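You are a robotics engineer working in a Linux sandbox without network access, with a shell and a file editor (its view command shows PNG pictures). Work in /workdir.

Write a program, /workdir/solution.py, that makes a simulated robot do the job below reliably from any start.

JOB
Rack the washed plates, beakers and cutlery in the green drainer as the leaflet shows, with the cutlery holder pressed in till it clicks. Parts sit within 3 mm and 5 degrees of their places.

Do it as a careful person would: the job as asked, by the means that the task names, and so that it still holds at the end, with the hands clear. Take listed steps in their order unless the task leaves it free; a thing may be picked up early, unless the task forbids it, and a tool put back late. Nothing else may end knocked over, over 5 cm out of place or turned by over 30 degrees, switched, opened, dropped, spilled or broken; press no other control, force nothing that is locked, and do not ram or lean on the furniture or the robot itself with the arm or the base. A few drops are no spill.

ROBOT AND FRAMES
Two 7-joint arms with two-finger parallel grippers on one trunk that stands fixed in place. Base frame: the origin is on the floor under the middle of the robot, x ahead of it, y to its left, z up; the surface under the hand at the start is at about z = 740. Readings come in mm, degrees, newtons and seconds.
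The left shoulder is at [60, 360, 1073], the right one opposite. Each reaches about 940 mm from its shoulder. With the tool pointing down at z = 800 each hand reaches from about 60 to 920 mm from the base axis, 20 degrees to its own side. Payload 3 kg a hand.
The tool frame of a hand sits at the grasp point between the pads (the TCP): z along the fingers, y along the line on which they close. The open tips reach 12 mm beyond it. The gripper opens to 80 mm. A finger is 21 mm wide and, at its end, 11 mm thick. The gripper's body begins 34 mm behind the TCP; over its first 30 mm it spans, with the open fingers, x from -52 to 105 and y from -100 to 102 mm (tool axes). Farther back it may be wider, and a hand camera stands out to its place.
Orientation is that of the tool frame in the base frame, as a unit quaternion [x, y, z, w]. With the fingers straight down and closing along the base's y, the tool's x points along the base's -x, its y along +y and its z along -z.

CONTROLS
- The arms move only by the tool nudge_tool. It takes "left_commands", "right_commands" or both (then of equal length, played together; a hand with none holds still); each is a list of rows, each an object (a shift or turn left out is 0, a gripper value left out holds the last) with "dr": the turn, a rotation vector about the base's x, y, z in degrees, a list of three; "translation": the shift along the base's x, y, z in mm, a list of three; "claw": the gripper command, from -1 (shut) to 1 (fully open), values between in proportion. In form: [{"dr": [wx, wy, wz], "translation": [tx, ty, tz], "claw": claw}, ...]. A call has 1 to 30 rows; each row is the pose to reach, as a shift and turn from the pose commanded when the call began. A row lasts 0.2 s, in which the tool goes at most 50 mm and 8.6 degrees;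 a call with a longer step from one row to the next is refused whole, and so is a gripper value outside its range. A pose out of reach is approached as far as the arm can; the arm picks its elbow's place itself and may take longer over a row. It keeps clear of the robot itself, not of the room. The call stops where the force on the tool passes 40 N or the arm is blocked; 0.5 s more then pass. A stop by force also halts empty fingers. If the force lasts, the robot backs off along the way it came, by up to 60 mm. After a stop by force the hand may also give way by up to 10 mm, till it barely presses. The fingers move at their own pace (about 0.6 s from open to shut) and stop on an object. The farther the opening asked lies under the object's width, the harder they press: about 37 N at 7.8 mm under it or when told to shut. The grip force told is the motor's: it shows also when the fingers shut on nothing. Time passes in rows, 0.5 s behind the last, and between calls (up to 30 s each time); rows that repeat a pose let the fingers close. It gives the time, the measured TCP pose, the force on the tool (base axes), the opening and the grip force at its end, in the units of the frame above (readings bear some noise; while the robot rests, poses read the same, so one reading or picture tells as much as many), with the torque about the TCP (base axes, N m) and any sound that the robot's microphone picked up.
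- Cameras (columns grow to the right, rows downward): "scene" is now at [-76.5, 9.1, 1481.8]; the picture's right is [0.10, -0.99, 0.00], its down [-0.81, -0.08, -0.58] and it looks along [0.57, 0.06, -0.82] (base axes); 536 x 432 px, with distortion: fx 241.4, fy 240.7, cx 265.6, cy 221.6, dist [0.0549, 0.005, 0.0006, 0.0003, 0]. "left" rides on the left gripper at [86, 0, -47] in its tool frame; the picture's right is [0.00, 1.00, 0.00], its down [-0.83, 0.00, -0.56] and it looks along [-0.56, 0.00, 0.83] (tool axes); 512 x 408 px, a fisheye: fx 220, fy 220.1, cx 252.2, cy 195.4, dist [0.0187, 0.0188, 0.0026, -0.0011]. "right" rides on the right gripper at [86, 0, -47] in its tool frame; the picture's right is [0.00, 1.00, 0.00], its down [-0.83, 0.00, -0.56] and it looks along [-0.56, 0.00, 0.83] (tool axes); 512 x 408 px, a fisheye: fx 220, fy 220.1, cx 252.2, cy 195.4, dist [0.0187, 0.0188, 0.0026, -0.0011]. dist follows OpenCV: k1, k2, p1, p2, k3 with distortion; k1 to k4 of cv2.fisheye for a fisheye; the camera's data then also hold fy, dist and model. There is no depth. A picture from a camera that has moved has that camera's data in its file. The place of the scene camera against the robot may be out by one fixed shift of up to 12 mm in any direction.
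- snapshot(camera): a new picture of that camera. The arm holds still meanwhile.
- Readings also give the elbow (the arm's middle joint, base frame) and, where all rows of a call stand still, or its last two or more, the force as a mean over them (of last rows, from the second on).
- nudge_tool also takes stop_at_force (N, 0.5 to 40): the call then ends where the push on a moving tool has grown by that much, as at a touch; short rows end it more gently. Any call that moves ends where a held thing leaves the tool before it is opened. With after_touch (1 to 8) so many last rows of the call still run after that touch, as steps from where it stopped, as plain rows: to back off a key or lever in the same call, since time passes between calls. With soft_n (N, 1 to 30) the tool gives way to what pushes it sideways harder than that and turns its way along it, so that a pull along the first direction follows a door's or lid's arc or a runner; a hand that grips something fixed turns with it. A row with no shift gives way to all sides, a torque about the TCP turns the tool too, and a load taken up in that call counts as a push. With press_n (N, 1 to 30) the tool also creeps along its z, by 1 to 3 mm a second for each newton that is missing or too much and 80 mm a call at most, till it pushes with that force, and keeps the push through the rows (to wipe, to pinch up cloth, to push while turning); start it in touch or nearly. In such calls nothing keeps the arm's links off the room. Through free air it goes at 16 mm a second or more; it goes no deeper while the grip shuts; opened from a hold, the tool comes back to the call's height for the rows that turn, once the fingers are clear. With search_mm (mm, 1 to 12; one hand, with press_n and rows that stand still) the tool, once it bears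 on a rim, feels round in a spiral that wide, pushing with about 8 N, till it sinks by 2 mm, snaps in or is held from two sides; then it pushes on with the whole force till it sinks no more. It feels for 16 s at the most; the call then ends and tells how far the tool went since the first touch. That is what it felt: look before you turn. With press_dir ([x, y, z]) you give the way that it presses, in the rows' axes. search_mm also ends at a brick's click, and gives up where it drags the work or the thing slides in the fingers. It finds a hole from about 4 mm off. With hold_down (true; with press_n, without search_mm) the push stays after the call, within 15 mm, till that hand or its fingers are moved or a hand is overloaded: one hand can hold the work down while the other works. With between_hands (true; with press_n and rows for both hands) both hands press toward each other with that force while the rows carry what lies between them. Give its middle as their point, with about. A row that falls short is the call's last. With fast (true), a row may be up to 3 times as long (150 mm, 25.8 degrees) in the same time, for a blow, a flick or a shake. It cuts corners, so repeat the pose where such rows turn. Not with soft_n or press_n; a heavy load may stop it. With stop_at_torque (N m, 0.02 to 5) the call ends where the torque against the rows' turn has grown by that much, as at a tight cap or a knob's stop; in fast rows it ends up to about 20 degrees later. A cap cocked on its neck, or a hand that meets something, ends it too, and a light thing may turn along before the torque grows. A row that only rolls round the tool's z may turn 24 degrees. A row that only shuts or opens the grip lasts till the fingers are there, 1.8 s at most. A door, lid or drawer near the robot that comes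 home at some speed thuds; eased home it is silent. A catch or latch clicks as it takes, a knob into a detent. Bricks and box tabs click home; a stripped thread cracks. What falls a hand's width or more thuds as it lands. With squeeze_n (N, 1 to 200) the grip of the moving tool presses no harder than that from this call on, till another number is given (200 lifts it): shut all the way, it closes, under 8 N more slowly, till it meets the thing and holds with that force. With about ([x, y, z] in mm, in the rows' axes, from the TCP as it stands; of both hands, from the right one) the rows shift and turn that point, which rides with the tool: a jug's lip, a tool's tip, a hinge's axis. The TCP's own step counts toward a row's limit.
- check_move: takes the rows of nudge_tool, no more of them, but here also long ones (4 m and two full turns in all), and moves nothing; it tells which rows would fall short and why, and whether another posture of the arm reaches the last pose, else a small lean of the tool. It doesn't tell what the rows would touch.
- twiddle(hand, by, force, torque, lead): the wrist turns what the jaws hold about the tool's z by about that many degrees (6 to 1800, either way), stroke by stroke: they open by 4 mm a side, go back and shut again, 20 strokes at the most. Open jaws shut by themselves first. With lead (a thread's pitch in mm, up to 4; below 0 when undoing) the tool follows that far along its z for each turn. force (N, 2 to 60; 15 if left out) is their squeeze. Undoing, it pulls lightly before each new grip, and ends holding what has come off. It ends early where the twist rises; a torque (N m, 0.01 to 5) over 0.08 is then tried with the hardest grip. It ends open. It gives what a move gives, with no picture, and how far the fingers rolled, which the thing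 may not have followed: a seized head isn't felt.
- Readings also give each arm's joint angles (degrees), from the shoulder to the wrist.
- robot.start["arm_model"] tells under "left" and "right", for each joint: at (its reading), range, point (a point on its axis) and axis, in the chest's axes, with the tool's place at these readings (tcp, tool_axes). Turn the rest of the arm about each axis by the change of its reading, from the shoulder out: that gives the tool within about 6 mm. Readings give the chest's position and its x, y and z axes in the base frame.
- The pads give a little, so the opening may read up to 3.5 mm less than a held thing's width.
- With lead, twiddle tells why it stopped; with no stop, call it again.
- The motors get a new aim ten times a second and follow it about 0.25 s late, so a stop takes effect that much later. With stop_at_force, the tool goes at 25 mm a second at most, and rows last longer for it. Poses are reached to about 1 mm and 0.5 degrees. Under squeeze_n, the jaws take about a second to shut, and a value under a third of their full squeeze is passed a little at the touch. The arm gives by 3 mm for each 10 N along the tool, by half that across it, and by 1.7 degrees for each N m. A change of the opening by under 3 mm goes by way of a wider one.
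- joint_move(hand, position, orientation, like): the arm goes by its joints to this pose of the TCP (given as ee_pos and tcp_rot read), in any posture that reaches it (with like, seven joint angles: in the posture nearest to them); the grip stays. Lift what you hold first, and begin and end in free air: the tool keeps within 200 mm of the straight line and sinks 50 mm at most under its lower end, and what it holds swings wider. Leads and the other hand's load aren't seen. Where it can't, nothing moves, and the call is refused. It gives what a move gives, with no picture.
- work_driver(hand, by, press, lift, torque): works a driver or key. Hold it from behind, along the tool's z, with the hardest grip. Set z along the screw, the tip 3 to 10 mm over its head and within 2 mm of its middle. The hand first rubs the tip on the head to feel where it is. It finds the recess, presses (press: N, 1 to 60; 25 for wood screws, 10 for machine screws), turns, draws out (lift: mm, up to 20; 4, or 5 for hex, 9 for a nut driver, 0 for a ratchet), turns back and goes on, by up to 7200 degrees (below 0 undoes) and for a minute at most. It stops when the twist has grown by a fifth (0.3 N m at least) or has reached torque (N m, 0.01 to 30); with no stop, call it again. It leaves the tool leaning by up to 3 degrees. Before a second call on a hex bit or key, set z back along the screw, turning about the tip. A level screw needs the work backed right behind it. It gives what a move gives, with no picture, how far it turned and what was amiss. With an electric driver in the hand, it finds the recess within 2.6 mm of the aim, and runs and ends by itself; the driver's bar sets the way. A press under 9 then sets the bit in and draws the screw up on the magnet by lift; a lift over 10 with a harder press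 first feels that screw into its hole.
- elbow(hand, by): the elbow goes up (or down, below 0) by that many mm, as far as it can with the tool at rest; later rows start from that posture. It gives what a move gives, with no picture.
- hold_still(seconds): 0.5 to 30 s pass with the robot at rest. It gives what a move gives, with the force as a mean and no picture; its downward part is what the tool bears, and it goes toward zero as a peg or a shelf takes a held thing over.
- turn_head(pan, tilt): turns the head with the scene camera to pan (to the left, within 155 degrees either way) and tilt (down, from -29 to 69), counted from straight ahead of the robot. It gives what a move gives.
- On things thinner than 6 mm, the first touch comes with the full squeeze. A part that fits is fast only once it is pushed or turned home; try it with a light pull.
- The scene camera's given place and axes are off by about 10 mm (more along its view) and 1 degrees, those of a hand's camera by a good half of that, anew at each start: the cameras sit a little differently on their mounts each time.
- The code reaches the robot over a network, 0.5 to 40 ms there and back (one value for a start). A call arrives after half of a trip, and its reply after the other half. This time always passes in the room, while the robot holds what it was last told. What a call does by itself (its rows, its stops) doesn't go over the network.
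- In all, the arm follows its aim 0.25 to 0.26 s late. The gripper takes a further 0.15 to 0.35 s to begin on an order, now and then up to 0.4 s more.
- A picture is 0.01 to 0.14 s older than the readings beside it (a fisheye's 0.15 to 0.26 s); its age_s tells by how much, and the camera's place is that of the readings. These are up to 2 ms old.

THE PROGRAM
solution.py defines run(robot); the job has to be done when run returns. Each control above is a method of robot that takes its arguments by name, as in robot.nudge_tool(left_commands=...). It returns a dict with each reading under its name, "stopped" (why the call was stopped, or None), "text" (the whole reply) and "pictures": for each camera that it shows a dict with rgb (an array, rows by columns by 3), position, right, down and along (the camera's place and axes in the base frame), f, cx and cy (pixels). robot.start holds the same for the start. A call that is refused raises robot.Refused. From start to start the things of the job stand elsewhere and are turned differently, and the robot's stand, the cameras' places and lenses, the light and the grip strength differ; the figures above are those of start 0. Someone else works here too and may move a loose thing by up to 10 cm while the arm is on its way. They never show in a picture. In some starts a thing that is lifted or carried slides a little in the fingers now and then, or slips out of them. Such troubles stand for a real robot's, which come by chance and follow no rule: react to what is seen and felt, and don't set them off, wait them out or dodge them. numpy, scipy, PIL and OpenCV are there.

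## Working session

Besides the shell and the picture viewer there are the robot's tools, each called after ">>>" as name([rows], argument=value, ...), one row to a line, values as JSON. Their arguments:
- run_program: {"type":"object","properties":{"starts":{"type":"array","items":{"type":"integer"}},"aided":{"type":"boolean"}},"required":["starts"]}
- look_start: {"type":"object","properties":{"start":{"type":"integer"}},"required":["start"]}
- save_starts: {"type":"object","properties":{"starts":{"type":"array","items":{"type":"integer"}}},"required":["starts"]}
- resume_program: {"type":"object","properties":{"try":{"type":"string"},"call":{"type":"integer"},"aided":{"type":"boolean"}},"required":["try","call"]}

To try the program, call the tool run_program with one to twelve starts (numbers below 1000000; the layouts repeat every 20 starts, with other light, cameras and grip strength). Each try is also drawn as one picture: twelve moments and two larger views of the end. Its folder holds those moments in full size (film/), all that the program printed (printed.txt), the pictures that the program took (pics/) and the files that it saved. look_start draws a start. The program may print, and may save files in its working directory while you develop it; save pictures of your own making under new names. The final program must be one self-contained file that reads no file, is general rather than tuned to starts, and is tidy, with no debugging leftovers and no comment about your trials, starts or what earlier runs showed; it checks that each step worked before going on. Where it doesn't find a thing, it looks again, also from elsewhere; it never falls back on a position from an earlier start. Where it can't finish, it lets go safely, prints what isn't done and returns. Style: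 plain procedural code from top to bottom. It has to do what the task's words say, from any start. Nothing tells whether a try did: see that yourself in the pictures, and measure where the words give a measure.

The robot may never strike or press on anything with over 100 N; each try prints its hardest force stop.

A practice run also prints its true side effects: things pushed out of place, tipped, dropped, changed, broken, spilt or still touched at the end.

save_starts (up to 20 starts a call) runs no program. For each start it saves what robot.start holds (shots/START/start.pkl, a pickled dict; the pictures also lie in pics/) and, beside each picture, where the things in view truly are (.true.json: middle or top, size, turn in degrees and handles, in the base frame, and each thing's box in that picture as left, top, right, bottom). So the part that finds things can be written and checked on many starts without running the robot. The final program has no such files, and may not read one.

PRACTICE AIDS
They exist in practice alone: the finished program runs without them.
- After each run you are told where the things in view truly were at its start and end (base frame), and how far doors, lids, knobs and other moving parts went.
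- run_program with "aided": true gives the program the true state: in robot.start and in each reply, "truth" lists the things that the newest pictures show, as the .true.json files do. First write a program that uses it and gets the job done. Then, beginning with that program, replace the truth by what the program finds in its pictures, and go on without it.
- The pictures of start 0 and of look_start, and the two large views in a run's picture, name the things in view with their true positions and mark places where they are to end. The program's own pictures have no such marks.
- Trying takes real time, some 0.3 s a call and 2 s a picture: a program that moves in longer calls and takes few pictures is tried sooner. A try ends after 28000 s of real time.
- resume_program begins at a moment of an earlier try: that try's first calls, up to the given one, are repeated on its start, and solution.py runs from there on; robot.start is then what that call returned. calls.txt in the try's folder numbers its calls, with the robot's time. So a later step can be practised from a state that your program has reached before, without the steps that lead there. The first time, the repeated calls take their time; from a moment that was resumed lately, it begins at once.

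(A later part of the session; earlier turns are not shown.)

```bash
cd /workdir; cat src/e_drainer.py src/f_parts.py src/g_cutlery.py
```

```text
# ---------------------------------------------------------------- drainer and leaflet

def spot_drainer(view, middle):
    """The drainer's rough pose from the green patch of its size, or None."""
    height = STATE["drainer"][2, 3]
    green, points = top_view(view, colour_mask(view, "green"), np.r_[middle, height + 36], 1000, 4)
    green = cv2.morphologyEx(np.uint8(green > 0.5), cv2.MORPH_CLOSE, np.ones((4, 4), np.uint8))
    green = cv2.morphologyEx(green, cv2.MORPH_OPEN, np.ones((9, 9), np.uint8))
    for contour in cv2.findContours(green, cv2.RETR_EXTERNAL, cv2.CHAIN_APPROX_NONE)[0]:
        outline = points[contour[:, 0, 1], contour[:, 0, 0], :2].astype(np.float32)
        centre, sides, yaw = cv2.minAreaRect(outline)
        if abs(min(sides) - 245) < 45 and abs(max(sides) - 335) < 45:
            yaw = (yaw + 90 * (sides[0] > sides[1]) + 90) % 180 - 90
            return shift(centre, height) @ turn(Z, yaw)
    return None


def drainer_edges(view, reach):
    """Pairs points on the drainer's rim and ridges with the pixels that show them.

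    Gives points in the drainer's frame, pixels, normals in the picture and which are on the rim.
    With a wide reach only the outline of the filled green patch is used.
    """
    D, rgb = STATE["drainer"], view["rgb"].astype(float)
    eye = apply(inv(D), camera_pose(view)[:3, 3])
    corners = np.array([(1, -1, 1), (1, 1, 1), (-1, 1, 1), (-1, -1, 1)]) * [118.3, 163.3, 36.3]
    sides = list(zip(corners, np.roll(corners, -1, axis=0)))
    rim = np.vstack([np.linspace(a, b, 26)[1:-1] for a, b in sides])
    along = np.repeat([unit(b - a) for a, b in sides], 24, axis=0)
    facing = (unit(rim - eye) * np.cross(along, Z)).sum(1) > 0.15
    rim, along = rim[facing], along[facing]
    rim = rim + 0.9 * unit(np.cross(rim - eye, along))
    if reach > 5:
        green = cv2.morphologyEx(np.uint8(colour_mask(view, "green")), cv2.MORPH_CLOSE,
                                 np.ones((7, 7), np.uint8))
        patches = cv2.findContours(green, cv2.RETR_EXTERNAL, cv2.CHAIN_APPROX_NONE)[0]
        filled = cv2.drawContours(0 * green, sorted(patches, key=cv2.contourArea)[-1:], -1, 100, -1)
        searches = [(rim, along, filled, step_down, 5)]
    else:
        ridges = [(y, 87.3) for y in DIVIDERS] + [(SOCKET_ROW + y, 29) for y in (-19.6, 18.8)]
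        tops = np.vstack([line([-50, y, z], [50, y, z], 10) for y, z in ridges])
        tops = tops[np.abs(unit(tops - eye)[:, 1]) < 0.6]
        searches = [(rim, along, rgb[..., 1] - rgb[..., 0], step_down, 5),
                    (tops, X + 0 * tops, rgb[..., 1], ridge, 2)]
    found = []
    for points, tangents, image, strength, least in searches:
        pixels, normals = project_edges(view, apply(D, points), tangents @ D[:3, :3].T)
        pixels, scores = find_edges(view, image, pixels, normals, reach, strength)
        keep = scores > least
        found.append((points[keep], pixels[keep], normals[keep],
                      np.full(keep.sum(), strength is step_down)))
    return [np.concatenate(column) for column in zip(*found)]


def calibrate(views):
    """Fits the drainer's pose and the hand cameras' mounts to the drainer's edges.

    Tells whether most of the edges in every view then lie where they should.
    """
    start, x = STATE["drainer"], np.zeros(18)
    spread = np.r_[30, 30, 0.5, 10, np.tile([10, 10, 10, 1, 1, 1, 0.3], 2)]

    def adopt(x):
        own = dict(zip(SIDE, x[4:].reshape(2, 7)))
        STATE["mounts"] = {hand: moved(CAMERA_MOUNT, v[:6]) for hand, v in own.items()}
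        STATE["drainer"] = moved(start, np.r_[x[:3], 0, 0, x[3]])
        return [((project(view, apply(STATE["drainer"], points)) - pixels) * normals).sum(1)
                + on_rim * own[view["camera"]][6]
                for view, (points, pixels, normals, on_rim) in zip(views, pairs)]

    for reach, scale in ((40, 4), (20, 2), (8, 1), (3, 0.5), (3, 0.4), (3, 0.4)):
        pairs = [drainer_edges(view, reach) for view in views]
        x = least_squares(lambda x: np.concatenate(adopt(x) + [scale * x / spread]), x,
                          loss="cauchy", f_scale=scale, x_scale=spread, max_nfev=15).x
        errors = adopt(x)
    return all((np.abs(e) < 0.7).sum() > max(30, 0.6 * len(e)) for e in errors)


def spot_leaflet(views):
    """The leaflet's pose, from where its white foot meets the bluish table, and a score to 1."""
    D, table = STATE["drainer"], 0
    for view in views:
        red, _, blue = (view["rgb"] * STATE["gains"].get(view["camera"], 1)).transpose(2, 0, 1)
        tint = np.clip((blue - red) / (blue + red + 20) / 0.07, 0, 1)
        seen, grid = top_view(view, tint, apply(D, [250, 50, -BOARD_THICKNESS]), 900, 2.5)
        table = np.maximum(table, seen)
    table *= np.abs(apply(inv(D), grid)[..., 0] - 270) < 110
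    strips = [(-2, -208, 208, 1), (9, -208, 208, -1), (9, -240, -214, 0.3), (9, 214, 240, 0.3)]
    points = [line([x, a, 0], [x, b, 0], 2.5) for x, a, b, _ in strips]
    weights = np.concatenate([np.full(len(p), s[3] / len(p)) for p, s in zip(points, strips)])
    scores = match_maps(table, grid, np.vstack(points), weights, range(-15, 16))
    yaw, row, column = np.unravel_index(scores.argmax(), scores.shape)
    return shift(grid[row, column]) @ turn(Z, yaw - 15), scores.max() / 1.6


def find_drainer():
    """Finds the drainer, and calibrates both hand cameras on it."""
    for hand in SIDE:
        park(hand)
    scene = snap("scene")
    rough = spot_drainer(scene, [500, 0])
    places = [[480, y, 780] for y in (0, -200, 200)]
    if rough is not None:
        places.insert(0, rough[:3, 3] + 30 * Z)
    for place in places:
        first = look("right", np.array(place), 0, 85, 290)
        D = spot_drainer(first, place[:2])
        if D is None:
            continue
        STATE["drainer"], views = D, [first]
        STATE["things"]["drainer"] = ("drainer", D)
        for hand in ("right", "left"):
            for heading, dip in ((60, 80), (0, 62), (-100, 62)):
                views.append(look(hand, D[:3, 3] + 25 * Z, heading * SIDE[hand], dip, 270))
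        if calibrate(views):
            STATE["things"]["drainer"] = ("drainer", STATE["drainer"])
            for view in (scene, views[0], views[4]):
                balance_white(view)
            return scene, views
        STATE["mounts"] = {hand: CAMERA_MOUNT for hand in SIDE}
    raise RuntimeError("the drainer was not found")


def find_leaflet(views):
    """Notes the leaflet as a thing to keep clear of."""
    T, score = spot_leaflet(views)
    for y in (0, 200):
        if score < 0.5:
            views = views + [look("left", apply(STATE["drainer"], [230, y, 0]), 0, 55, 380)]
            T, score = spot_leaflet(views)
    STATE["things"]["leaflet"] = ("leaflet", T)

# ---------------------------------------------------------------- seeing coloured parts

def twins(name):
    """The poses of the other known parts that look like this one."""
    return [T for other, (_, T) in STATE["things"].items()
            if other != name and PARTS.get(other, ())[:2] == PARTS[name][:2]]


def patches(view, name):
    """The contours of the patches that have the part's colour, its known twin left out."""
    kind, colour, _ = PARTS[name]
    mask = cv2.morphologyEx(np.uint8(colour_mask(view, colour)), cv2.MORPH_CLOSE,
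                            np.ones((3, 3), np.uint8))
    mask[cover(view, [apply(T, piece) for T in twins(name) for piece in HULLS[kind]])] = 0
    contours = cv2.findContours(mask, cv2.RETR_EXTERNAL, cv2.CHAIN_APPROX_NONE)[0]
    return [contour[:, 0] for contour in contours if len(contour) > 16]


def sightings(view, name):
    """Places on the table where a patch of the part's colour is big enough; biggest first."""
    found = []
    for contour in patches(view, name):
        flat = on_level(view, contour, STATE["drainer"][2, 3] + 25)
        moments = cv2.moments(flat[:, :2].astype(np.float32))
        if 1000 < moments["m00"] < 50000:
            place = np.r_[moments["m10"], moments["m01"], 0] / moments["m00"] + flat[0, 2] * Z
            local = apply(inv(STATE["drainer"]), place)
            if -300 < local[0] < 450 and -680 < local[1] < 750:
                found.append((moments["m00"], place))
    return [place for _, place in sorted(found, key=lambda item: -item[0])]


def outline(view, name, middle, slack):
    """The eye, and rays and outward normals along the edge of the part's colour near a place."""
    eye = camera_pose(view)[:3, 3]
    radius = np.linalg.norm(SHAPES[PARTS[name][0]], axis=1).max() + slack
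    points, normals = [np.zeros((0, 2))], [np.zeros((0, 2))]
    close = [c for c in patches(view, name)
             if np.linalg.norm(np.cross(rays(view, c), middle - eye), axis=1).min() < radius]
    for contour in close:
        if cv2.contourArea(contour) > 0.12 * max(map(cv2.contourArea, close)):
            along = gaussian_filter1d(contour.astype(float), 2.5, axis=0, order=1, mode="wrap")
            points.append(contour)
            normals.append(unit(along)[:, ::-1] * [-1, 1])
    points, normals = np.vstack(points), np.vstack(normals)
    misses = np.linalg.norm(np.cross(rays(view, points), middle - eye), axis=1)
    keep = np.flatnonzero(misses < radius)
    keep = keep[::len(keep) // 200 + 1]
    pixels, scores = find_edges(view, view["rgb"], points[keep] + 0.5 * normals[keep],
                                normals[keep], 2, colour_step)
    for other, (kind, T) in STATE["things"].items():
        if other != name and other in PARTS and kind not in CUTLERY and len(pixels):
            scores *= np.abs(silhouette_gaps(kind, T, eye, rays(view, pixels))[0] - 1) > 3
    pixels, normals = pixels[scores > 2], normals[keep][scores > 2]
    d = rays(view, pixels)
    edge = np.cross(d, rays(view, pixels + normals[:, ::-1] * [1, -1]))
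    outward = unit(edge * np.sign((edge * (rays(view, pixels + normals) - d)).sum(1))[:, None])
    return eye, d, outward


def silhouette_gaps(kind, T, eye, d):
    """How far each ray passes outside the part, with the normal and the point it passes."""
    sight = frame(eye, T[:3, 3] - eye, [0.36, 0.48, 0.8])
    seen = d @ sight[:3, :3]
    seen = seen[:, :2] / np.maximum(seen[:, 2:], 0.05)
    options = []
    for piece in HULLS[kind]:
        points = apply(inv(sight) @ T, piece)
        flat = points[:, :2] / np.maximum(points[:, 2:], 5)
        ends = cv2.convexHull(flat.astype(np.float32), returnPoints=False)[:, 0]
        ends = np.column_stack([ends, np.roll(ends, -1)])
        start, run = flat[ends[:, 0]], flat[ends[:, 1]] - flat[ends[:, 0]]
        out = unit(run)[:, ::-1] * [1, -1]
        k = (seen @ out.T - (start * out).sum(1)).argmax(1)
        share = np.clip(((seen - start[k]) * run[k]).sum(1) / ((run[k] ** 2).sum(1) + 1e-12), 0, 1)
        contact = points[ends[k, 0]] + (points[ends[k, 1]] - points[ends[k, 0]]) * share[:, None]
        normal = unit(np.column_stack([out[k], -(start[k] * out[k]).sum(1)])) @ sight[:3, :3].T
        gap = (normal * d).sum(1) * np.linalg.norm(contact, axis=1)
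        options.append(np.column_stack([gap, normal, apply(sight, contact)]))
    options = np.array(options)
    best = options[options[..., 0].argmin(0), np.arange(len(d))]
    return best[:, 0], best[:, 1:4], best[:, 4:]


def improve(T, gaps, normals, points, weights, stiffness, anchor):
    """The pose after the small move that best closes gaps along the normals at points of it.

    A spring of that stiffness draws it toward the anchor.
    """
    J = np.column_stack([normals, np.cross(points - T[:3, 3], normals) * np.pi / 180])
    return moved(T, np.linalg.solve(J.T @ (J * weights[:, None]) + stiffness * np.eye(6),
                                    J.T @ (gaps * weights) + stiffness * difference(T, anchor)))


def sinkage(kind, T):
    """How far the part's lowest point lies under the board or table, and that point."""
    points = apply(T, SHAPES[kind])
    depths = ground(points) - points[:, 2]
    return depths.max(), points[depths.argmax()]


def fit_shape(kind, T, outlines, resting, spring=0.0, scales=(12, 8, 5, 3, 2, 1, 1, 0.7, 0.7)):
    """Moves the part till its silhouettes lie on the outlines; a spring may hold it back.

    Gives its pose and the share that fits of the outline that fits worst.
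    """
    if min(len(d) for _, d, _ in outlines) < 15:
        return T, 0
    start, outward = T, np.vstack([normals for _, _, normals in outlines])
    for scale in scales:
        terms = [silhouette_gaps(kind, T, eye, d) for eye, d, _ in outlines]
        gaps, normals, points = map(np.concatenate, zip(*terms))
        weights = ((normals * outward).sum(1) > 0.6) / (1 + (gaps / scale) ** 2) ** 1.5
        if resting:
            depth, lowest = sinkage(kind, T)
            gaps, normals, points = np.r_[gaps, depth], np.r_[normals, [Z]], np.r_[points, [lowest]]
            weights = np.r_[weights, 8 / (1 + (depth / (3 * scale)) ** 2)]
        T = improve(T, gaps, normals, points, weights, *((spring, start) if spring else (0.05, T)))
    return T, min(np.mean(np.exp(-0.5 * (silhouette_gaps(kind, T, eye, d)[0] / 1.2) ** 2))
                  for eye, d, _ in outlines)


def guesses(kind, place):
    """The ways in which a part may rest at a place."""
    tilts = {"plate": {0: 360, 180: 360, 35: 90, 80: 60}, "holder": {0: 30, 90: 30},
             "beaker": {0: 360, 180: 360, 50: 60, 94: 45}}[kind]
    poses = [shift(place) @ turn(Z, yaw) @ turn(X, tilt) for tilt, spacing in tilts.items()
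             for yaw in range(0, 180 if (kind, tilt) == ("holder", 0) else 360, spacing)]
    return [shift(0, 0, sinkage(kind, T)[0]) @ T for T in poses]


def unlikeliness(kind, T):
    """A handicap for poses that hover, sink in or stand higher than they need to."""
    height = T[2, 3] - ground(T[:3, 3])
    return np.clip(abs(sinkage(kind, T)[0]) - 3, 0, 20) / 100 + min(height, 30) / 300


def fit_part(name, view, place):
    """The best pose of a coloured part near a place, and how well the view bears it out."""
    kind, _, own_place = PARTS[name]
    eye, d, outward = outline(view, name, place, 25)
    fits = [fit_shape(kind, T, [(eye, d[::3], outward[::3])], True)
            for T in guesses(kind, place) + [STATE["drainer"] @ own_place]]
    T = min(fits, key=lambda fit: unlikeliness(kind, fit[0]) - fit[1])[0]
    return fit_shape(kind, T, [outline(view, name, T[:3, 3], 8)], True)

# ---------------------------------------------------------------- seeing cutlery

# How readily a piece shifts and turns: on the board, between the pads and in a cup.
SLIDING = [3, 3, 0.2, 0.1, 0.1, 2]
SWINGING = [1.5, 0.5, 0.7, 0.3, 2, 0.3]
LEANING = [1, 1, 0.2, 2, 2, 5]


def log_colours(view):
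    if "log" not in view:
        view["log"] = np.log(view["rgb"] + 20.0)
    return view["log"]


def any_step(profiles):
    return np.sqrt((step_down(profiles) ** 2).mean(2))


def edge_field(image):
    """Sharp edges as complex numbers, up to 1 in size, at twice the angle of their normals."""
    slopes = [np.gradient(cv2.GaussianBlur(image, (0, 0), blur), axis=(0, 1)) for blur in (0.7, 3)]
    fine, soft = [((down + 1j * right) ** 2).mean(2) for down, right in slopes]
    sharp = np.maximum(np.abs(fine) ** 0.5 - np.abs(soft) ** 0.5, 0)
    return fine / (np.abs(fine) + 1e-12) * sharp / (sharp + 0.006)


def visible(view):
    """The mask of the pixels that show the scene."""
    if "visible" not in view:
        rows, columns = view["rgb"].shape[:2]
        grid = np.stack(np.meshgrid(np.arange(1, columns, 3), np.arange(1, rows, 3)), axis=-1)
        coarse = np.uint8(in_sight(view, grid.reshape(-1, 2)).reshape(grid.shape[:2]))
        view["visible"] = cv2.resize(cv2.erode(coarse, None), (columns, rows))
    return view["visible"]


def outline_scores(view, kind, poses):
    """For each pose, how well the handle and, above all, the whole rim lie along edges."""
    if "edges" not in view:
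        view["edges"] = edge_field(log_colours(view)) * visible(view)
    fits = []
    for points in OUTLINES[kind]:
        pixels = project(view, points @ poses[:, :3, :3].transpose(0, 2, 1) + poses[:, None, :3, 3])
        across = unit(np.gradient(pixels, axis=1)) @ [1, -1j]
        edges = sample(view["edges"].real, pixels) + 1j * sample(view["edges"].imag, pixels)
        fits.append((edges * across.conj() ** 2).real)
    rim = np.sort(fits[1].reshape(len(poses), 8, -1).mean(2))[:, :5].mean(1)
    return np.cbrt(np.maximum(fits[0].mean(1), 0.02) * np.maximum(rim, 0.02) ** 2)


def cutlery_edges(kind, T, eye):
    """Points on the handle's sides and round the bowl's silhouette, and the direction there."""
    bowl = apply(T, PIECES[kind][1])
    sight = inv(frame(eye, bowl.mean(0) - eye, [0.36, 0.48, 0.8]))
    flat = apply(sight, bowl)[:, :2] / apply(sight, bowl)[:, 2:]
    ends = cv2.convexHull(flat.astype(np.float32), returnPoints=False)[:, 0]
    ends = np.r_[ends, ends[0]]
    run = np.r_[0, np.cumsum(np.linalg.norm(np.diff(flat[ends], axis=0), axis=1))]
    rim = np.column_stack([np.interp(np.linspace(0, run[-1], 48), run, c) for c in bowl[ends].T])
    handle = apply(T, OUTLINES[kind][0])
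    shown = [cv2.pointPolygonTest(flat[ends].astype(np.float32), p[:2] / p[2], False) < 0
             for p in apply(sight, handle)]
    return (np.vstack([handle[shown], rim]),
            unit(np.vstack([np.gradient(handle, axis=0)[shown], np.gradient(rim, axis=0)])))


def fit_cutlery(kind, T, views, pivot, play, reaches=(6, 4, 3, 2, 2)):
    """Moves a piece till its silhouette lies on edges; gives its pose and the worst view's share.

    play tells how readily it shifts along and turns about the axes of the pivot.
    """
    start, motion = inv(pivot) @ T, np.eye(4)
    for reach in reaches:
        terms, shares = [], []
        for view in views:
            eye = camera_pose(view)[:3, 3]
            points, along = cutlery_edges(kind, T, eye)
            pixels, across = project_edges(view, points, along / 10)
            found, steps = find_edges(view, log_colours(view), pixels, across, reach, any_step)
            normals = unit(np.cross(rays(view, found), along))
            weights = steps ** 2 / (steps ** 2 + 0.03 ** 2)
            weights /= 1 + (2 * np.linalg.norm(found - pixels, axis=1) / reach) ** 2
            terms.append(((normals * (eye - points)).sum(1), normals @ pivot[:3, :3],
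                          apply(inv(pivot), points), weights))
            shares.append(weights.sum() / max(in_sight(view, pixels).sum(), 30))
        motion = improve(motion, *map(np.concatenate, zip(*terms)), 1 / np.square(play), np.eye(4))
        T = pivot @ motion @ start
    return T, min(shares)


def lying_pose(kind, bowl, heading, turned_over=False):
    """A piece that lies with its bowl at a place, and its handle on whatever is under it."""
    length, bowl_length, _, depth = CUTLERY[kind]
    T = shift(bowl[:2], ground(bowl) + depth * (not turned_over)) @ turn(Z, heading)
    back = np.arange(length - bowl_length / 2, 45, -3)
    fall = np.min((T[2, 3] - 2 * (not turned_over) - ground(apply(T, -back[:, None] * X))) / back)
    return (T @ turn(Y, 90 - np.degrees(np.arctan(fall))) @ shift(0, 0, -back[0])
            @ turn(Z, -90 if turned_over else 90))


def bowl_of(kind, T):
    return apply(T, (CUTLERY[kind][0] - CUTLERY[kind][1] / 2) * Z)


def fit_lying(kind, T, views):
    """Fits a piece that lies on the board or table: hollow up, unless it is clearly turned over."""
    bowl, fits = bowl_of(kind, T), []
    for turned_over in (False, True):
        level = bowl_of(kind, lying_pose(kind, bowl, 0, turned_over))[2]
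        place = on_level(views[0], project(views[0], bowl), level)
        for change in (0, -3, 3, -6, 6):
            start = lying_pose(kind, place, bearing(T[:3, 2]) + change, turned_over)
            pose, share = fit_cutlery(kind, start, views, shift(place), SLIDING)
            score = np.mean([outline_scores(view, kind, pose[None]) for view in views])
            fits.append((share + score - 0.12 * turned_over, pose, share))
    return max(fits, key=lambda fit: fit[0])[1:]


def fit_standing(kind, T, view):
    """Fits a piece that stands in a cup at about that pose; gives its pose and its score."""
    foot = shift(T[:3, 3])
    starts = np.array([moved(T, np.r_[0, 0, 0, lean, side, 0]) @ turn(Z, twist)
                       for lean, side, twist in product((0, 2, 4), (0, 3, -3), (0, 15, -15))])
    poses = np.array([fit_cutlery(kind, start, [view], foot, LEANING)[0]
                      for start in starts[np.argsort(-outline_scores(view, kind, starts))[:5]]])
    scores = outline_scores(view, kind, poses)
    return poses[scores.argmax()], scores.max()


def spot_cutlery(view, middle):
    """The pieces that lie within some 200 mm of a place: score, kind and pose; best first."""
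    _, saturation, value = hsv(view).transpose(2, 0, 1)
    steel = cv2.blur(np.float32((saturation < 0.17) & (value > 0.12)), (9, 9)) * visible(view)
    found = []
    for kind, (length, bowl_length, _, depth) in CUTLERY.items():
        level = np.r_[middle[:2], STATE["drainer"][2, 3] + depth]
        image, grid = top_view(view, log_colours(view), level, 432, 1.5)
        rim = (OUTLINES[kind][1] - (length - bowl_length / 2) * Z)[:, [2, 0, 1]]
        weights = -(unit(np.gradient(rim, axis=0)) @ [1, 1j, 0]) ** 2 / len(rim)
        scores = match_maps(edge_field(image), grid, rim, weights, range(0, 180, 15), True).max(0)
        scores *= top_view(view, steel, level, 432, 1.5)[0] > 0.7
        x, y, _ = apply(inv(STATE["drainer"]), grid).transpose(2, 0, 1)
        scores *= (x > -220) & ((np.abs(x) > 135) | (np.abs(y) > 180))
        peaks = (scores == maximum_filter(scores, 9)) & (scores > 0.3)
        for bowl in grid[peaks][np.argsort(-scores[peaks])[:5]]:
            poses = np.array([lying_pose(kind, bowl, yaw) for yaw in np.arange(0, 360, 1.5)])
            T = poses[outline_scores(view, kind, poses).argmax()]
            T = fit_cutlery(kind, T, [view], shift(bowl), SLIDING)[0]
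            found.append((outline_scores(view, kind, T[None])[0], kind, T))
    pieces = []
    for score, kind, T in sorted(found, key=lambda piece: -piece[0]):
        gaps = [(apply(other, SHAPES[k]) - bowl_of(kind, T))[:, :2] for _, k, other in pieces]
        if all(np.linalg.norm(gap, axis=1).min() > 12 for gap in gaps):
            pieces.append((score, kind, T))
    return pieces
```

```bash
cd /workdir; cat src/h_find.py src/i_plan.py
```

```text
# ---------------------------------------------------------------- finding a part

def middle_of(kind, T):
    """A part's middle; of a piece of cutlery, the neck."""
    return apply(T, NECKS.get(kind, 0) * Z)


def remember(name, T):
    STATE["things"][name] = (PARTS[name][0], T)
    STATE["last seen"][name] = middle_of(PARTS[name][0], T)


def refit(name, T, views, held=False):
    """Fits a part to the views, from a pose close by; gives its pose and the worst view's share."""
    kind = PARTS[name][0]
    if kind in CUTLERY and held:
        return fit_cutlery(kind, T, views, views[0]["tool"], SWINGING, (12, 8, 5, 3))
    if kind in CUTLERY:
        return fit_lying(kind, T, views)
    outlines = [outline(view, name, T[:3, 3], 20) for view in views]
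    seen, share = fit_shape(kind, T, outlines, not held, 0.2 * held)
    return seen if kind == "holder" else frame(seen[:3, 3], seen[:3, 2], T[:3, 0]), share


def recognise(name, view, near):
    """A coloured part's pose if the view shows it close to a place, else None."""
    for place in sorted(sightings(view, name), key=lambda p: np.linalg.norm(p - near))[:2]:
        if np.linalg.norm(place - near) < 220:
            T, share = fit_part(name, view, place)
            if share > 0.5 and abs(sinkage(PARTS[name][0], T)[0] + 40) < 50:
                return T
    return None


def note_cutlery(view, near):
    """Brings the poses of the cutlery that lies round a place up to date."""
    pieces = [piece[1:] for piece in spot_cutlery(view, near) if piece[0] > 0.33]
    for kind in CUTLERY:
        names = [name for name in PARTS if PARTS[name][0] == kind and name not in STATE["racked"]]
        poses = [T for k, T in pieces if k == kind][:len(names)]
        poses.sort(key=lambda T: np.linalg.norm(middle_of(kind, T) - near))
        for name in names:
            STATE["things"].pop(name, None)
        for name, T in zip(names, poses):
            remember(name, T)


def note_neighbours(view, near, without=None):
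    """Brings the poses of the loose coloured parts round a place up to date."""
    for name, (kind, colour, _) in PARTS.items():
        if not colour or name == without or name in STATE["racked"]:
            continue
        if name in STATE["things"]:
            old = STATE["things"][name][1]
            if np.linalg.norm(old[:2, 3] - near[:2]) > 330:
                continue
            T, share = refit(name, old, [view])
            if share > 0.5 and np.linalg.norm(T[:3, 3] - old[:3, 3]) < 8:
                continue
        T, before = recognise(name, view, near), STATE["last seen"].get(name)
        if T is not None and (before is None or np.linalg.norm(T[:3, 3] - before) < 180):
            remember(name, T)


def nearer_hand(place):
    return "left" if apply(inv(STATE["drainer"]), place)[1] > 10 else "right"


def places_to_look(name):
    """Where the part was seen last, where the head sees it, and then all over the table."""
    if name in STATE["last seen"]:
        yield STATE["last seen"][name]
    if PARTS[name][1]:
        for hand in SIDE:
            park(hand)
        yield from sightings(snap("scene"), name)[:2]
    sweep = [(-60, -290), (0, -60), (110, -290), (0, -470), (210, -430), (220, -130), (0, 130),
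             (0, 330), (0, 520), (200, 420)]
    for x, y in sweep[::-1] if PARTS[name][0] == "plate" else sweep:
        yield apply(STATE["drainer"], [x, y, 20])


def find(name):
    """Looks at the part from close by and notes it and its neighbours. Gives the view."""
    kind = PARTS[name][0]
    swing, distance = ((0, 230), (50, 230), (-50, 180), (25, 170))[STATE["tries"][name] % 4]
    STATE["things"].pop(name, None)
    for place in places_to_look(name):
        hand = nearer_hand(place)
        for _ in range(3):
            heading = bearing(place - shoulder(hand)) + swing
            view = look(hand, place, heading, *((85, 210) if kind in CUTLERY else (75, distance)))
            if kind in CUTLERY:
                note_cutlery(view, place)
            elif (T := recognise(name, view, place)) is not None:
                remember(name, T)
            if name not in STATE["things"]:
                break
            if np.linalg.norm((STATE["last seen"][name] - place)[:2]) < 90:
                note_neighbours(view, STATE["last seen"][name], name)
                return view
            place = STATE["last seen"][name]
            del STATE["things"][name]
    raise RuntimeError("it was not found")

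# ---------------------------------------------------------------- choosing a grasp and a place

# A plate that is pinched by its wall hangs in the tool frame like this.
HANGING_PLATE = frame([0, -15, 60.5], np.array([0, -0.934, -0.358]), X)


def grasp(cost, tool, opening, width, release, squeeze=200, hanging=None):
    """A way to hold a part: the tool in the part's frame, and the part in the tool's afterward."""
    return {"cost": cost, "tool": tool, "opening": opening, "width": width, "release": release,
            "squeeze": squeeze, "pivots": hanging is not None,
            "pose": inv(tool) if hanging is None else hanging}


def plate_grasps(T):
    """A flat plate is pinched across its wall and swings upright; a steep one as it stands."""
    for spin in range(0, 360, 15):
        for flip, cost in ((np.eye(4), 0), (HALF_TURN, 15)):
            if T[2, 2] > 0.6:
                for lean, radius, height, width in ((10, 60.5, 5.3, 27), (0, 59, 3.5, 30)):
                    tool = turn(Z, spin) @ shift(0, radius, height) @ turn(X, -lean) @ DOWN @ flip
                    yield grasp(cost + 25 * (lean == 0), tool, 44, width, 20,
                                hanging=flip @ HANGING_PLATE)
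            elif T[2, 2] > -0.8:
                yield grasp(cost, turn(Z, spin) @ inv(HANGING_PLATE) @ flip, 17, 5, 17)


def beaker_grasps(T):
    """Over the closed end; or else across the side, the tool at an angle to the axis."""
    for spin in range(0, 360, 15):
        for cost, extra, opening in ((0, 0, 70), (25, 0, 58), (25, 7.5, 58)):
            yield grasp(cost, turn(Z, spin + extra) @ shift(0, 0, 33) @ DOWN, opening, 47, 52)
        for slant, height, side, back in product(
                (30, 45, 60, 75, 90, 110, 130, 150), (24, 12, 0, -14, -28), (1, -1), (0, 6)):
            tool = turn(Z, spin) @ shift(0, 0, height) @ turn(Y, side * slant) @ DOWN
            yield grasp(40 + abs(slant - 55) / 3 + abs(height - 14) / 2 + 5 * back,
                        backed(tool, back), 74, 52 - height / 7, 68)


def holder_grasps(T):
    """Round the middle cup. On its side: with a finger in each end cup, or by its base."""
    for spin, flip in product((0, 180), (np.eye(4), HALF_TURN)):
        if T[2, 2] > 0.7:
            yield grasp(0, turn(Z, spin) @ shift(0, 0, 29) @ DOWN @ flip, 56, 31, 42)
        for slant in (41, 45, 50):
            tool = turn(Z, spin + 90) @ shift(0, 0, 30) @ turn(Y, slant) @ DOWN
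            yield grasp(slant, tool @ shift(10.5, 0, -12) @ flip, 76, 65, 76)
        for x in (-22.25, 22.25):
            tool = turn(Z, spin) @ frame([x, 19.5, -34.75], -Y, X) @ flip
            yield grasp(60, tool, 24, 5.5, 20)


def cutlery_grasps(kind, T):
    """At the neck, leaning toward the bowl, to stand it up; or along the handle, to shift it."""
    up = np.sign(T[2, 1]) * Y
    holds = [(cost, 0, slant, Z) for slant, cost in ((28, 0), (24, 8), (32, 10), (20, 16))]
    holds += [(40 + back / 8 - slant / 3, back, slant, side)
              for back, slant, side in product((0, 24, 39, 60), (0, -22, -31), (Z, -Z))]
    for (cost, back, slant, side), opening in product(holds, (20, 13)):
        toward = -np.cos(np.radians(slant)) * up - np.sin(np.radians(slant)) * Z
        tool = frame((NECKS[kind] - back) * Z - Y, toward, side)
        gap = height_over_ground(T @ tool, hand_boxes(20)[:2])
        yield grasp(cost + 20 - opening, shift(max(1.5 - gap, 0) * up) @ tool, opening, 7, 18, 15)


def grasps_of(kind, T):
    if kind in CUTLERY:
        return cutlery_grasps(kind, T)
    return {"plate": plate_grasps, "beaker": beaker_grasps, "holder": holder_grasps}[kind](T)


def for_a_while(options, seconds):
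    """The options, for as long as that much computing time lasts."""
    end = process_time() + seconds
    return takewhile(lambda _: process_time() < end, options)


def backed(tool, distance):
    return tool @ shift(0, 0, -distance)


def way_in(hand, tool):
    """From the pose where the hand takes a last look, to the grasp."""
    return [keep_out(hand, backed(tool, 60)), backed(tool, 30), tool]


def way_up(hand, way, T, tool):
    """Straight up from the grasp; for a flat plate, in an arc over its far edge."""
    inward = unit((T[:3, 3] - tool[:3, 3]) * [1, 1, 0])
    arc = ((0, 10), (5, 35), (20, 70), (42, 100), (62, 125), (66, 150))
    poses = [shift(side * inward + up * Z) @ tool
             for side, up in (arc if way["pivots"] else ((0, 15), (0, 70)))]
    return poses[:1] + [keep_out(hand, pose) for pose in poses[1:]]


def heights_over(kind, racks):
    """How high over its place a part is brought, and from where on it is lowered slowly."""
    heights = {"plate": (165, 78), "beaker": (95, 66), "holder": (40, 20)}
    return heights.get(kind, (90, 76)) if racks else (40, 15)


def can_take(hand, way, name, T, margin):
    tool, points = T @ way["tool"], obstacles(name)
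    own = apply(T, SHAPES[PARTS[name][0]])
    return (all(is_free(hand, pose, way["opening"], points, margin)
                for pose in way_in(hand, tool)[::-1])
            and clearance(tool, hand_boxes(way["opening"])[6:], own) > 3)


def rack_places(name, hold):
    """The part's place in the drainer, in each turn that the leaflet leaves free, best first."""
    kind, _, place = PARTS[name]
    place = STATE["drainer"] @ place
    if kind in CUTLERY:
        return [shift(0, 0, drop) @ place for drop in range(0, 12, 3)]
    if kind != "plate" and hold["pose"][2, 2] > -0.9:
        return []
    if kind == "holder":
        return [place, place @ HALF_TURN]
    if kind == "plate":  # it passes the dividers upright, and leans back once it is let go
        place = shift(-2 * STATE["drainer"][:3, 1]) @ place @ turn(X, 3)
    poses, tool = [place @ turn(Z, spin) for spin in range(0, 360, 5)], inv(hold["pose"])
    if kind == "plate":
        poses = [T for T in poses if (T @ tool)[2, 2] < 0]
        return [min(poses, key=lambda T: abs((T @ tool)[2, 0]))]
    return sorted(poses, key=lambda T: abs((T @ tool)[1, 1]))[:38]


def free_spots(name, radius):
    """Level places on the board or table with nothing within the radius, nearest the part first."""
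    D, points = STATE["drainer"], obstacles(name)[::2, :2]
    spots = apply(D, sheet([-130, -500, 0], [270, -500, 0], [-130, 520, 0], 25))
    spots[:, 2] = ground(spots)
    for hand in SIDE:
        spots = spots[np.linalg.norm((spots - shoulder(hand))[:, :2], axis=1) > 350]
    spots = spots[np.argsort(np.linalg.norm((spots - STATE["last seen"][name])[:, :2], axis=1))]
    return list(islice((spot for spot in spots if np.ptp(ground(spot + ring(radius, 0, 12))) < 1
                        and np.linalg.norm(points - spot[:2], axis=1).min() > radius + 12), 60))


def resting(kind, T, spot):
    """The pose T moved so that the part stands on the ground at the spot."""
    T = shift(spot - middle_of(kind, T)) @ T
    return shift(0, 0, sinkage(kind, T)[0]) @ T


def upright_places(hand, name, hold):
    """Where a beaker or the holder can be stood up for a better grasp."""
    kind = PARTS[name][0]
    lowest = apply(inv(hold["pose"]), box_points(hand_boxes(80)))[:, 2].min()
    if kind != "plate" and lowest > SHAPES[kind][:, 2].min() - BOARD_THICKNESS + 3:
        for spot in free_spots(name, 36 if kind == "beaker" else 66):
            poses = [resting(kind, turn(Z, yaw), spot) for yaw in range(0, 360, 30)]
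            yield from sorted(poses, key=lambda T: -comfort(hand, T @ inv(hold["pose"])))[:4]


def cutlery_places(name, hold):
    """Where a piece of cutlery can be laid beside the drainer, as low as the fingertips go."""
    kind, D, others = PARTS[name][0], STATE["drainer"], obstacles(name, "drainer")
    for heading, y, x in product((-90, -45, 0), (-365, -330, 270), range(15, 140, 30)):
        bowl, turned_over = apply(D, [x, y, 0]), hold["pose"][2, 1] > 0
        T = lying_pose(kind, bowl, bearing(D[:3, 0]) + heading, turned_over)
        gap = height_over_ground(T @ inv(hold["pose"]), hand_boxes(20)[:2])
        if clearance(T, [(shift(0, 0, 95), (26, 30, 100))], others) > 6:
            yield shift(0, 0, max(1.5 - gap, 0)) @ T


def lying_places(name, hold):
    """Where a beaker or the holder can be laid down with its top toward an arm."""
    kind = PARTS[name][0]
    T = inv(frame(np.zeros(3), -inv(hold["pose"])[:3, 2] * [1, 1, 0], Z))
    if kind in ("beaker", "holder"):
        radius, taper = (52, 4) if kind == "beaker" else (76, 0)
        for spot, yaw in product(free_spots(name, radius)[::2], (0, 40, -40, 80, -80)):
            toward = bearing(shoulder(nearer_hand(spot)) - spot)
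            yield resting(kind, turn(Z, toward + yaw) @ turn(Y, taper) @ T, spot)


def can_place(hand, name, hold, place, spare=0):
    """Whether the hand can set the part down there and get away, with that much room to spare."""
    tool, points = place @ inv(hold["pose"]), obstacles(name)
    ways_out = (backed(tool, 30), shift(0, 0, 70) @ backed(tool, 30), shift(0, 0, 70) @ tool)
    return all(is_free(hand, pose, hold["release"] + 2 * spare, points, 1.5 + spare / 2)
               for pose in [tool] + [keep_out(hand, pose) for pose in ways_out])


def cost_of(hand, way, kind, T, least):
    """How poor a way to take a part at that pose is; endless if it has not that least comfort."""
    tool = T @ way["tool"]
    q, ease = best_posture(hand, tool)
    if ease <= least:
        return np.inf
    poses = way_in(hand, tool)[:2] + way_up(hand, way, T, tool)[-1:]
    others, eases = zip(*(best_posture(hand, pose) for pose in poses))
    if min(eases) <= 0 or eases[1] <= least:
        return np.inf
    ease, swing = min(ease, *eases), np.abs(others - q)[:, 4:].max()
    failures = sum(np.exp(-np.linalg.norm(difference(tool, tried)) / 30)
                   for taker, tried in STATE["failed grasps"] if taker == hand)
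    crossing = (hand != nearer_hand(T[:3, 3])) * max(30, abs(T[1, 3]) / 4)
    return (way["cost"] + 2 * max(30 - ease, 0) + 25 * failures + crossing + swing / 5
            + np.abs(q[4:] - REST[4:]).sum() / 20 + 60 * abs(tool[2, 1]) * (kind == "beaker"))


def ways_to_take(name, T, least, tiers=(True, False)):
    """The hands and grasps that can take the part at that pose; the plain and roomy ones first."""
    kind = PARTS[name][0]
    ways = [way for way in grasps_of(kind, T)
            if (T @ way["tool"])[2, 2] < (-0.2 if kind in CUTLERY else -0.55)
            and (kind == "plate" or abs((T @ way["tool"])[2, 1]) < 0.5)]
    for plain in tiers:
        options = [(cost_of(hand, way, kind, T, least), hand, way)
                   for hand, way in product(SIDE, ways) if (way["cost"] < 40) == plain]
        options.sort(key=lambda option: option[0])
        for margin in (8, 2.5):
            yield from islice(((hand, way) for cost, hand, way in options
                               if cost < np.inf and can_take(hand, way, name, T, margin)), 40)


def choose_place(hand, name, hold, stage):
    """A place to which that hand can bring the part, or None.

    Stage 0 is its place in the drainer. From a place of stage 1 it can be racked with a new
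    grasp, and from one of stage 2 it can be brought to stage 1.
    """
    if stage == 0:
        places = [(T, comfort(hand, T @ inv(hold["pose"]))) for T in rack_places(name, hold)]
        places = [(T, ease) for T, ease in places if ease > 0]
        spares = (10, 6, 3, 0) if PARTS[name][0] == "beaker" else (0,)
        return next((T for least, spare, (T, ease) in product((40, 0), spares, places)
                     if ease > least and can_place(hand, name, hold, T, spare)), None)
    if stage == 2:
        places = lying_places(name, hold)
    elif PARTS[name][0] in CUTLERY:
        places = cutlery_places(name, hold)
    else:
        places = upright_places(hand, name, hold)
    places = (T for T in places if comfort(hand, T @ inv(hold["pose"])) > 35
              and can_place(hand, name, hold, T))
    for T in for_a_while(places, 20):
        onward = for_a_while(islice(ways_to_take(name, T, 35, [stage == 1]), 10), 10)
        if any(choose_place(taker, name, way, stage - 1) is not None for taker, way in onward):
            return T
    return None


def choose_grasp(name):
    """The hand and grasp that bring the part to its place, or else a step nearer to it."""
    kind, T = STATE["things"][name]
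    if kind in ("plate", "beaker") and abs(T[2, 2]) < 0.9:
        T = frame(T[:3, 3], T[:3, 2], Z)
        remember(name, T)
    for least, stages in ((22 if kind in CUTLERY else 10, 2), (0, 3)):
        for stage, ways in enumerate(tee(ways_to_take(name, T, least), stages)):
            for hand, way in for_a_while(ways, 30):
                if choose_place(hand, name, way, stage) is not None:
                    return hand, way
    raise RuntimeError("there is no way to take it")
```

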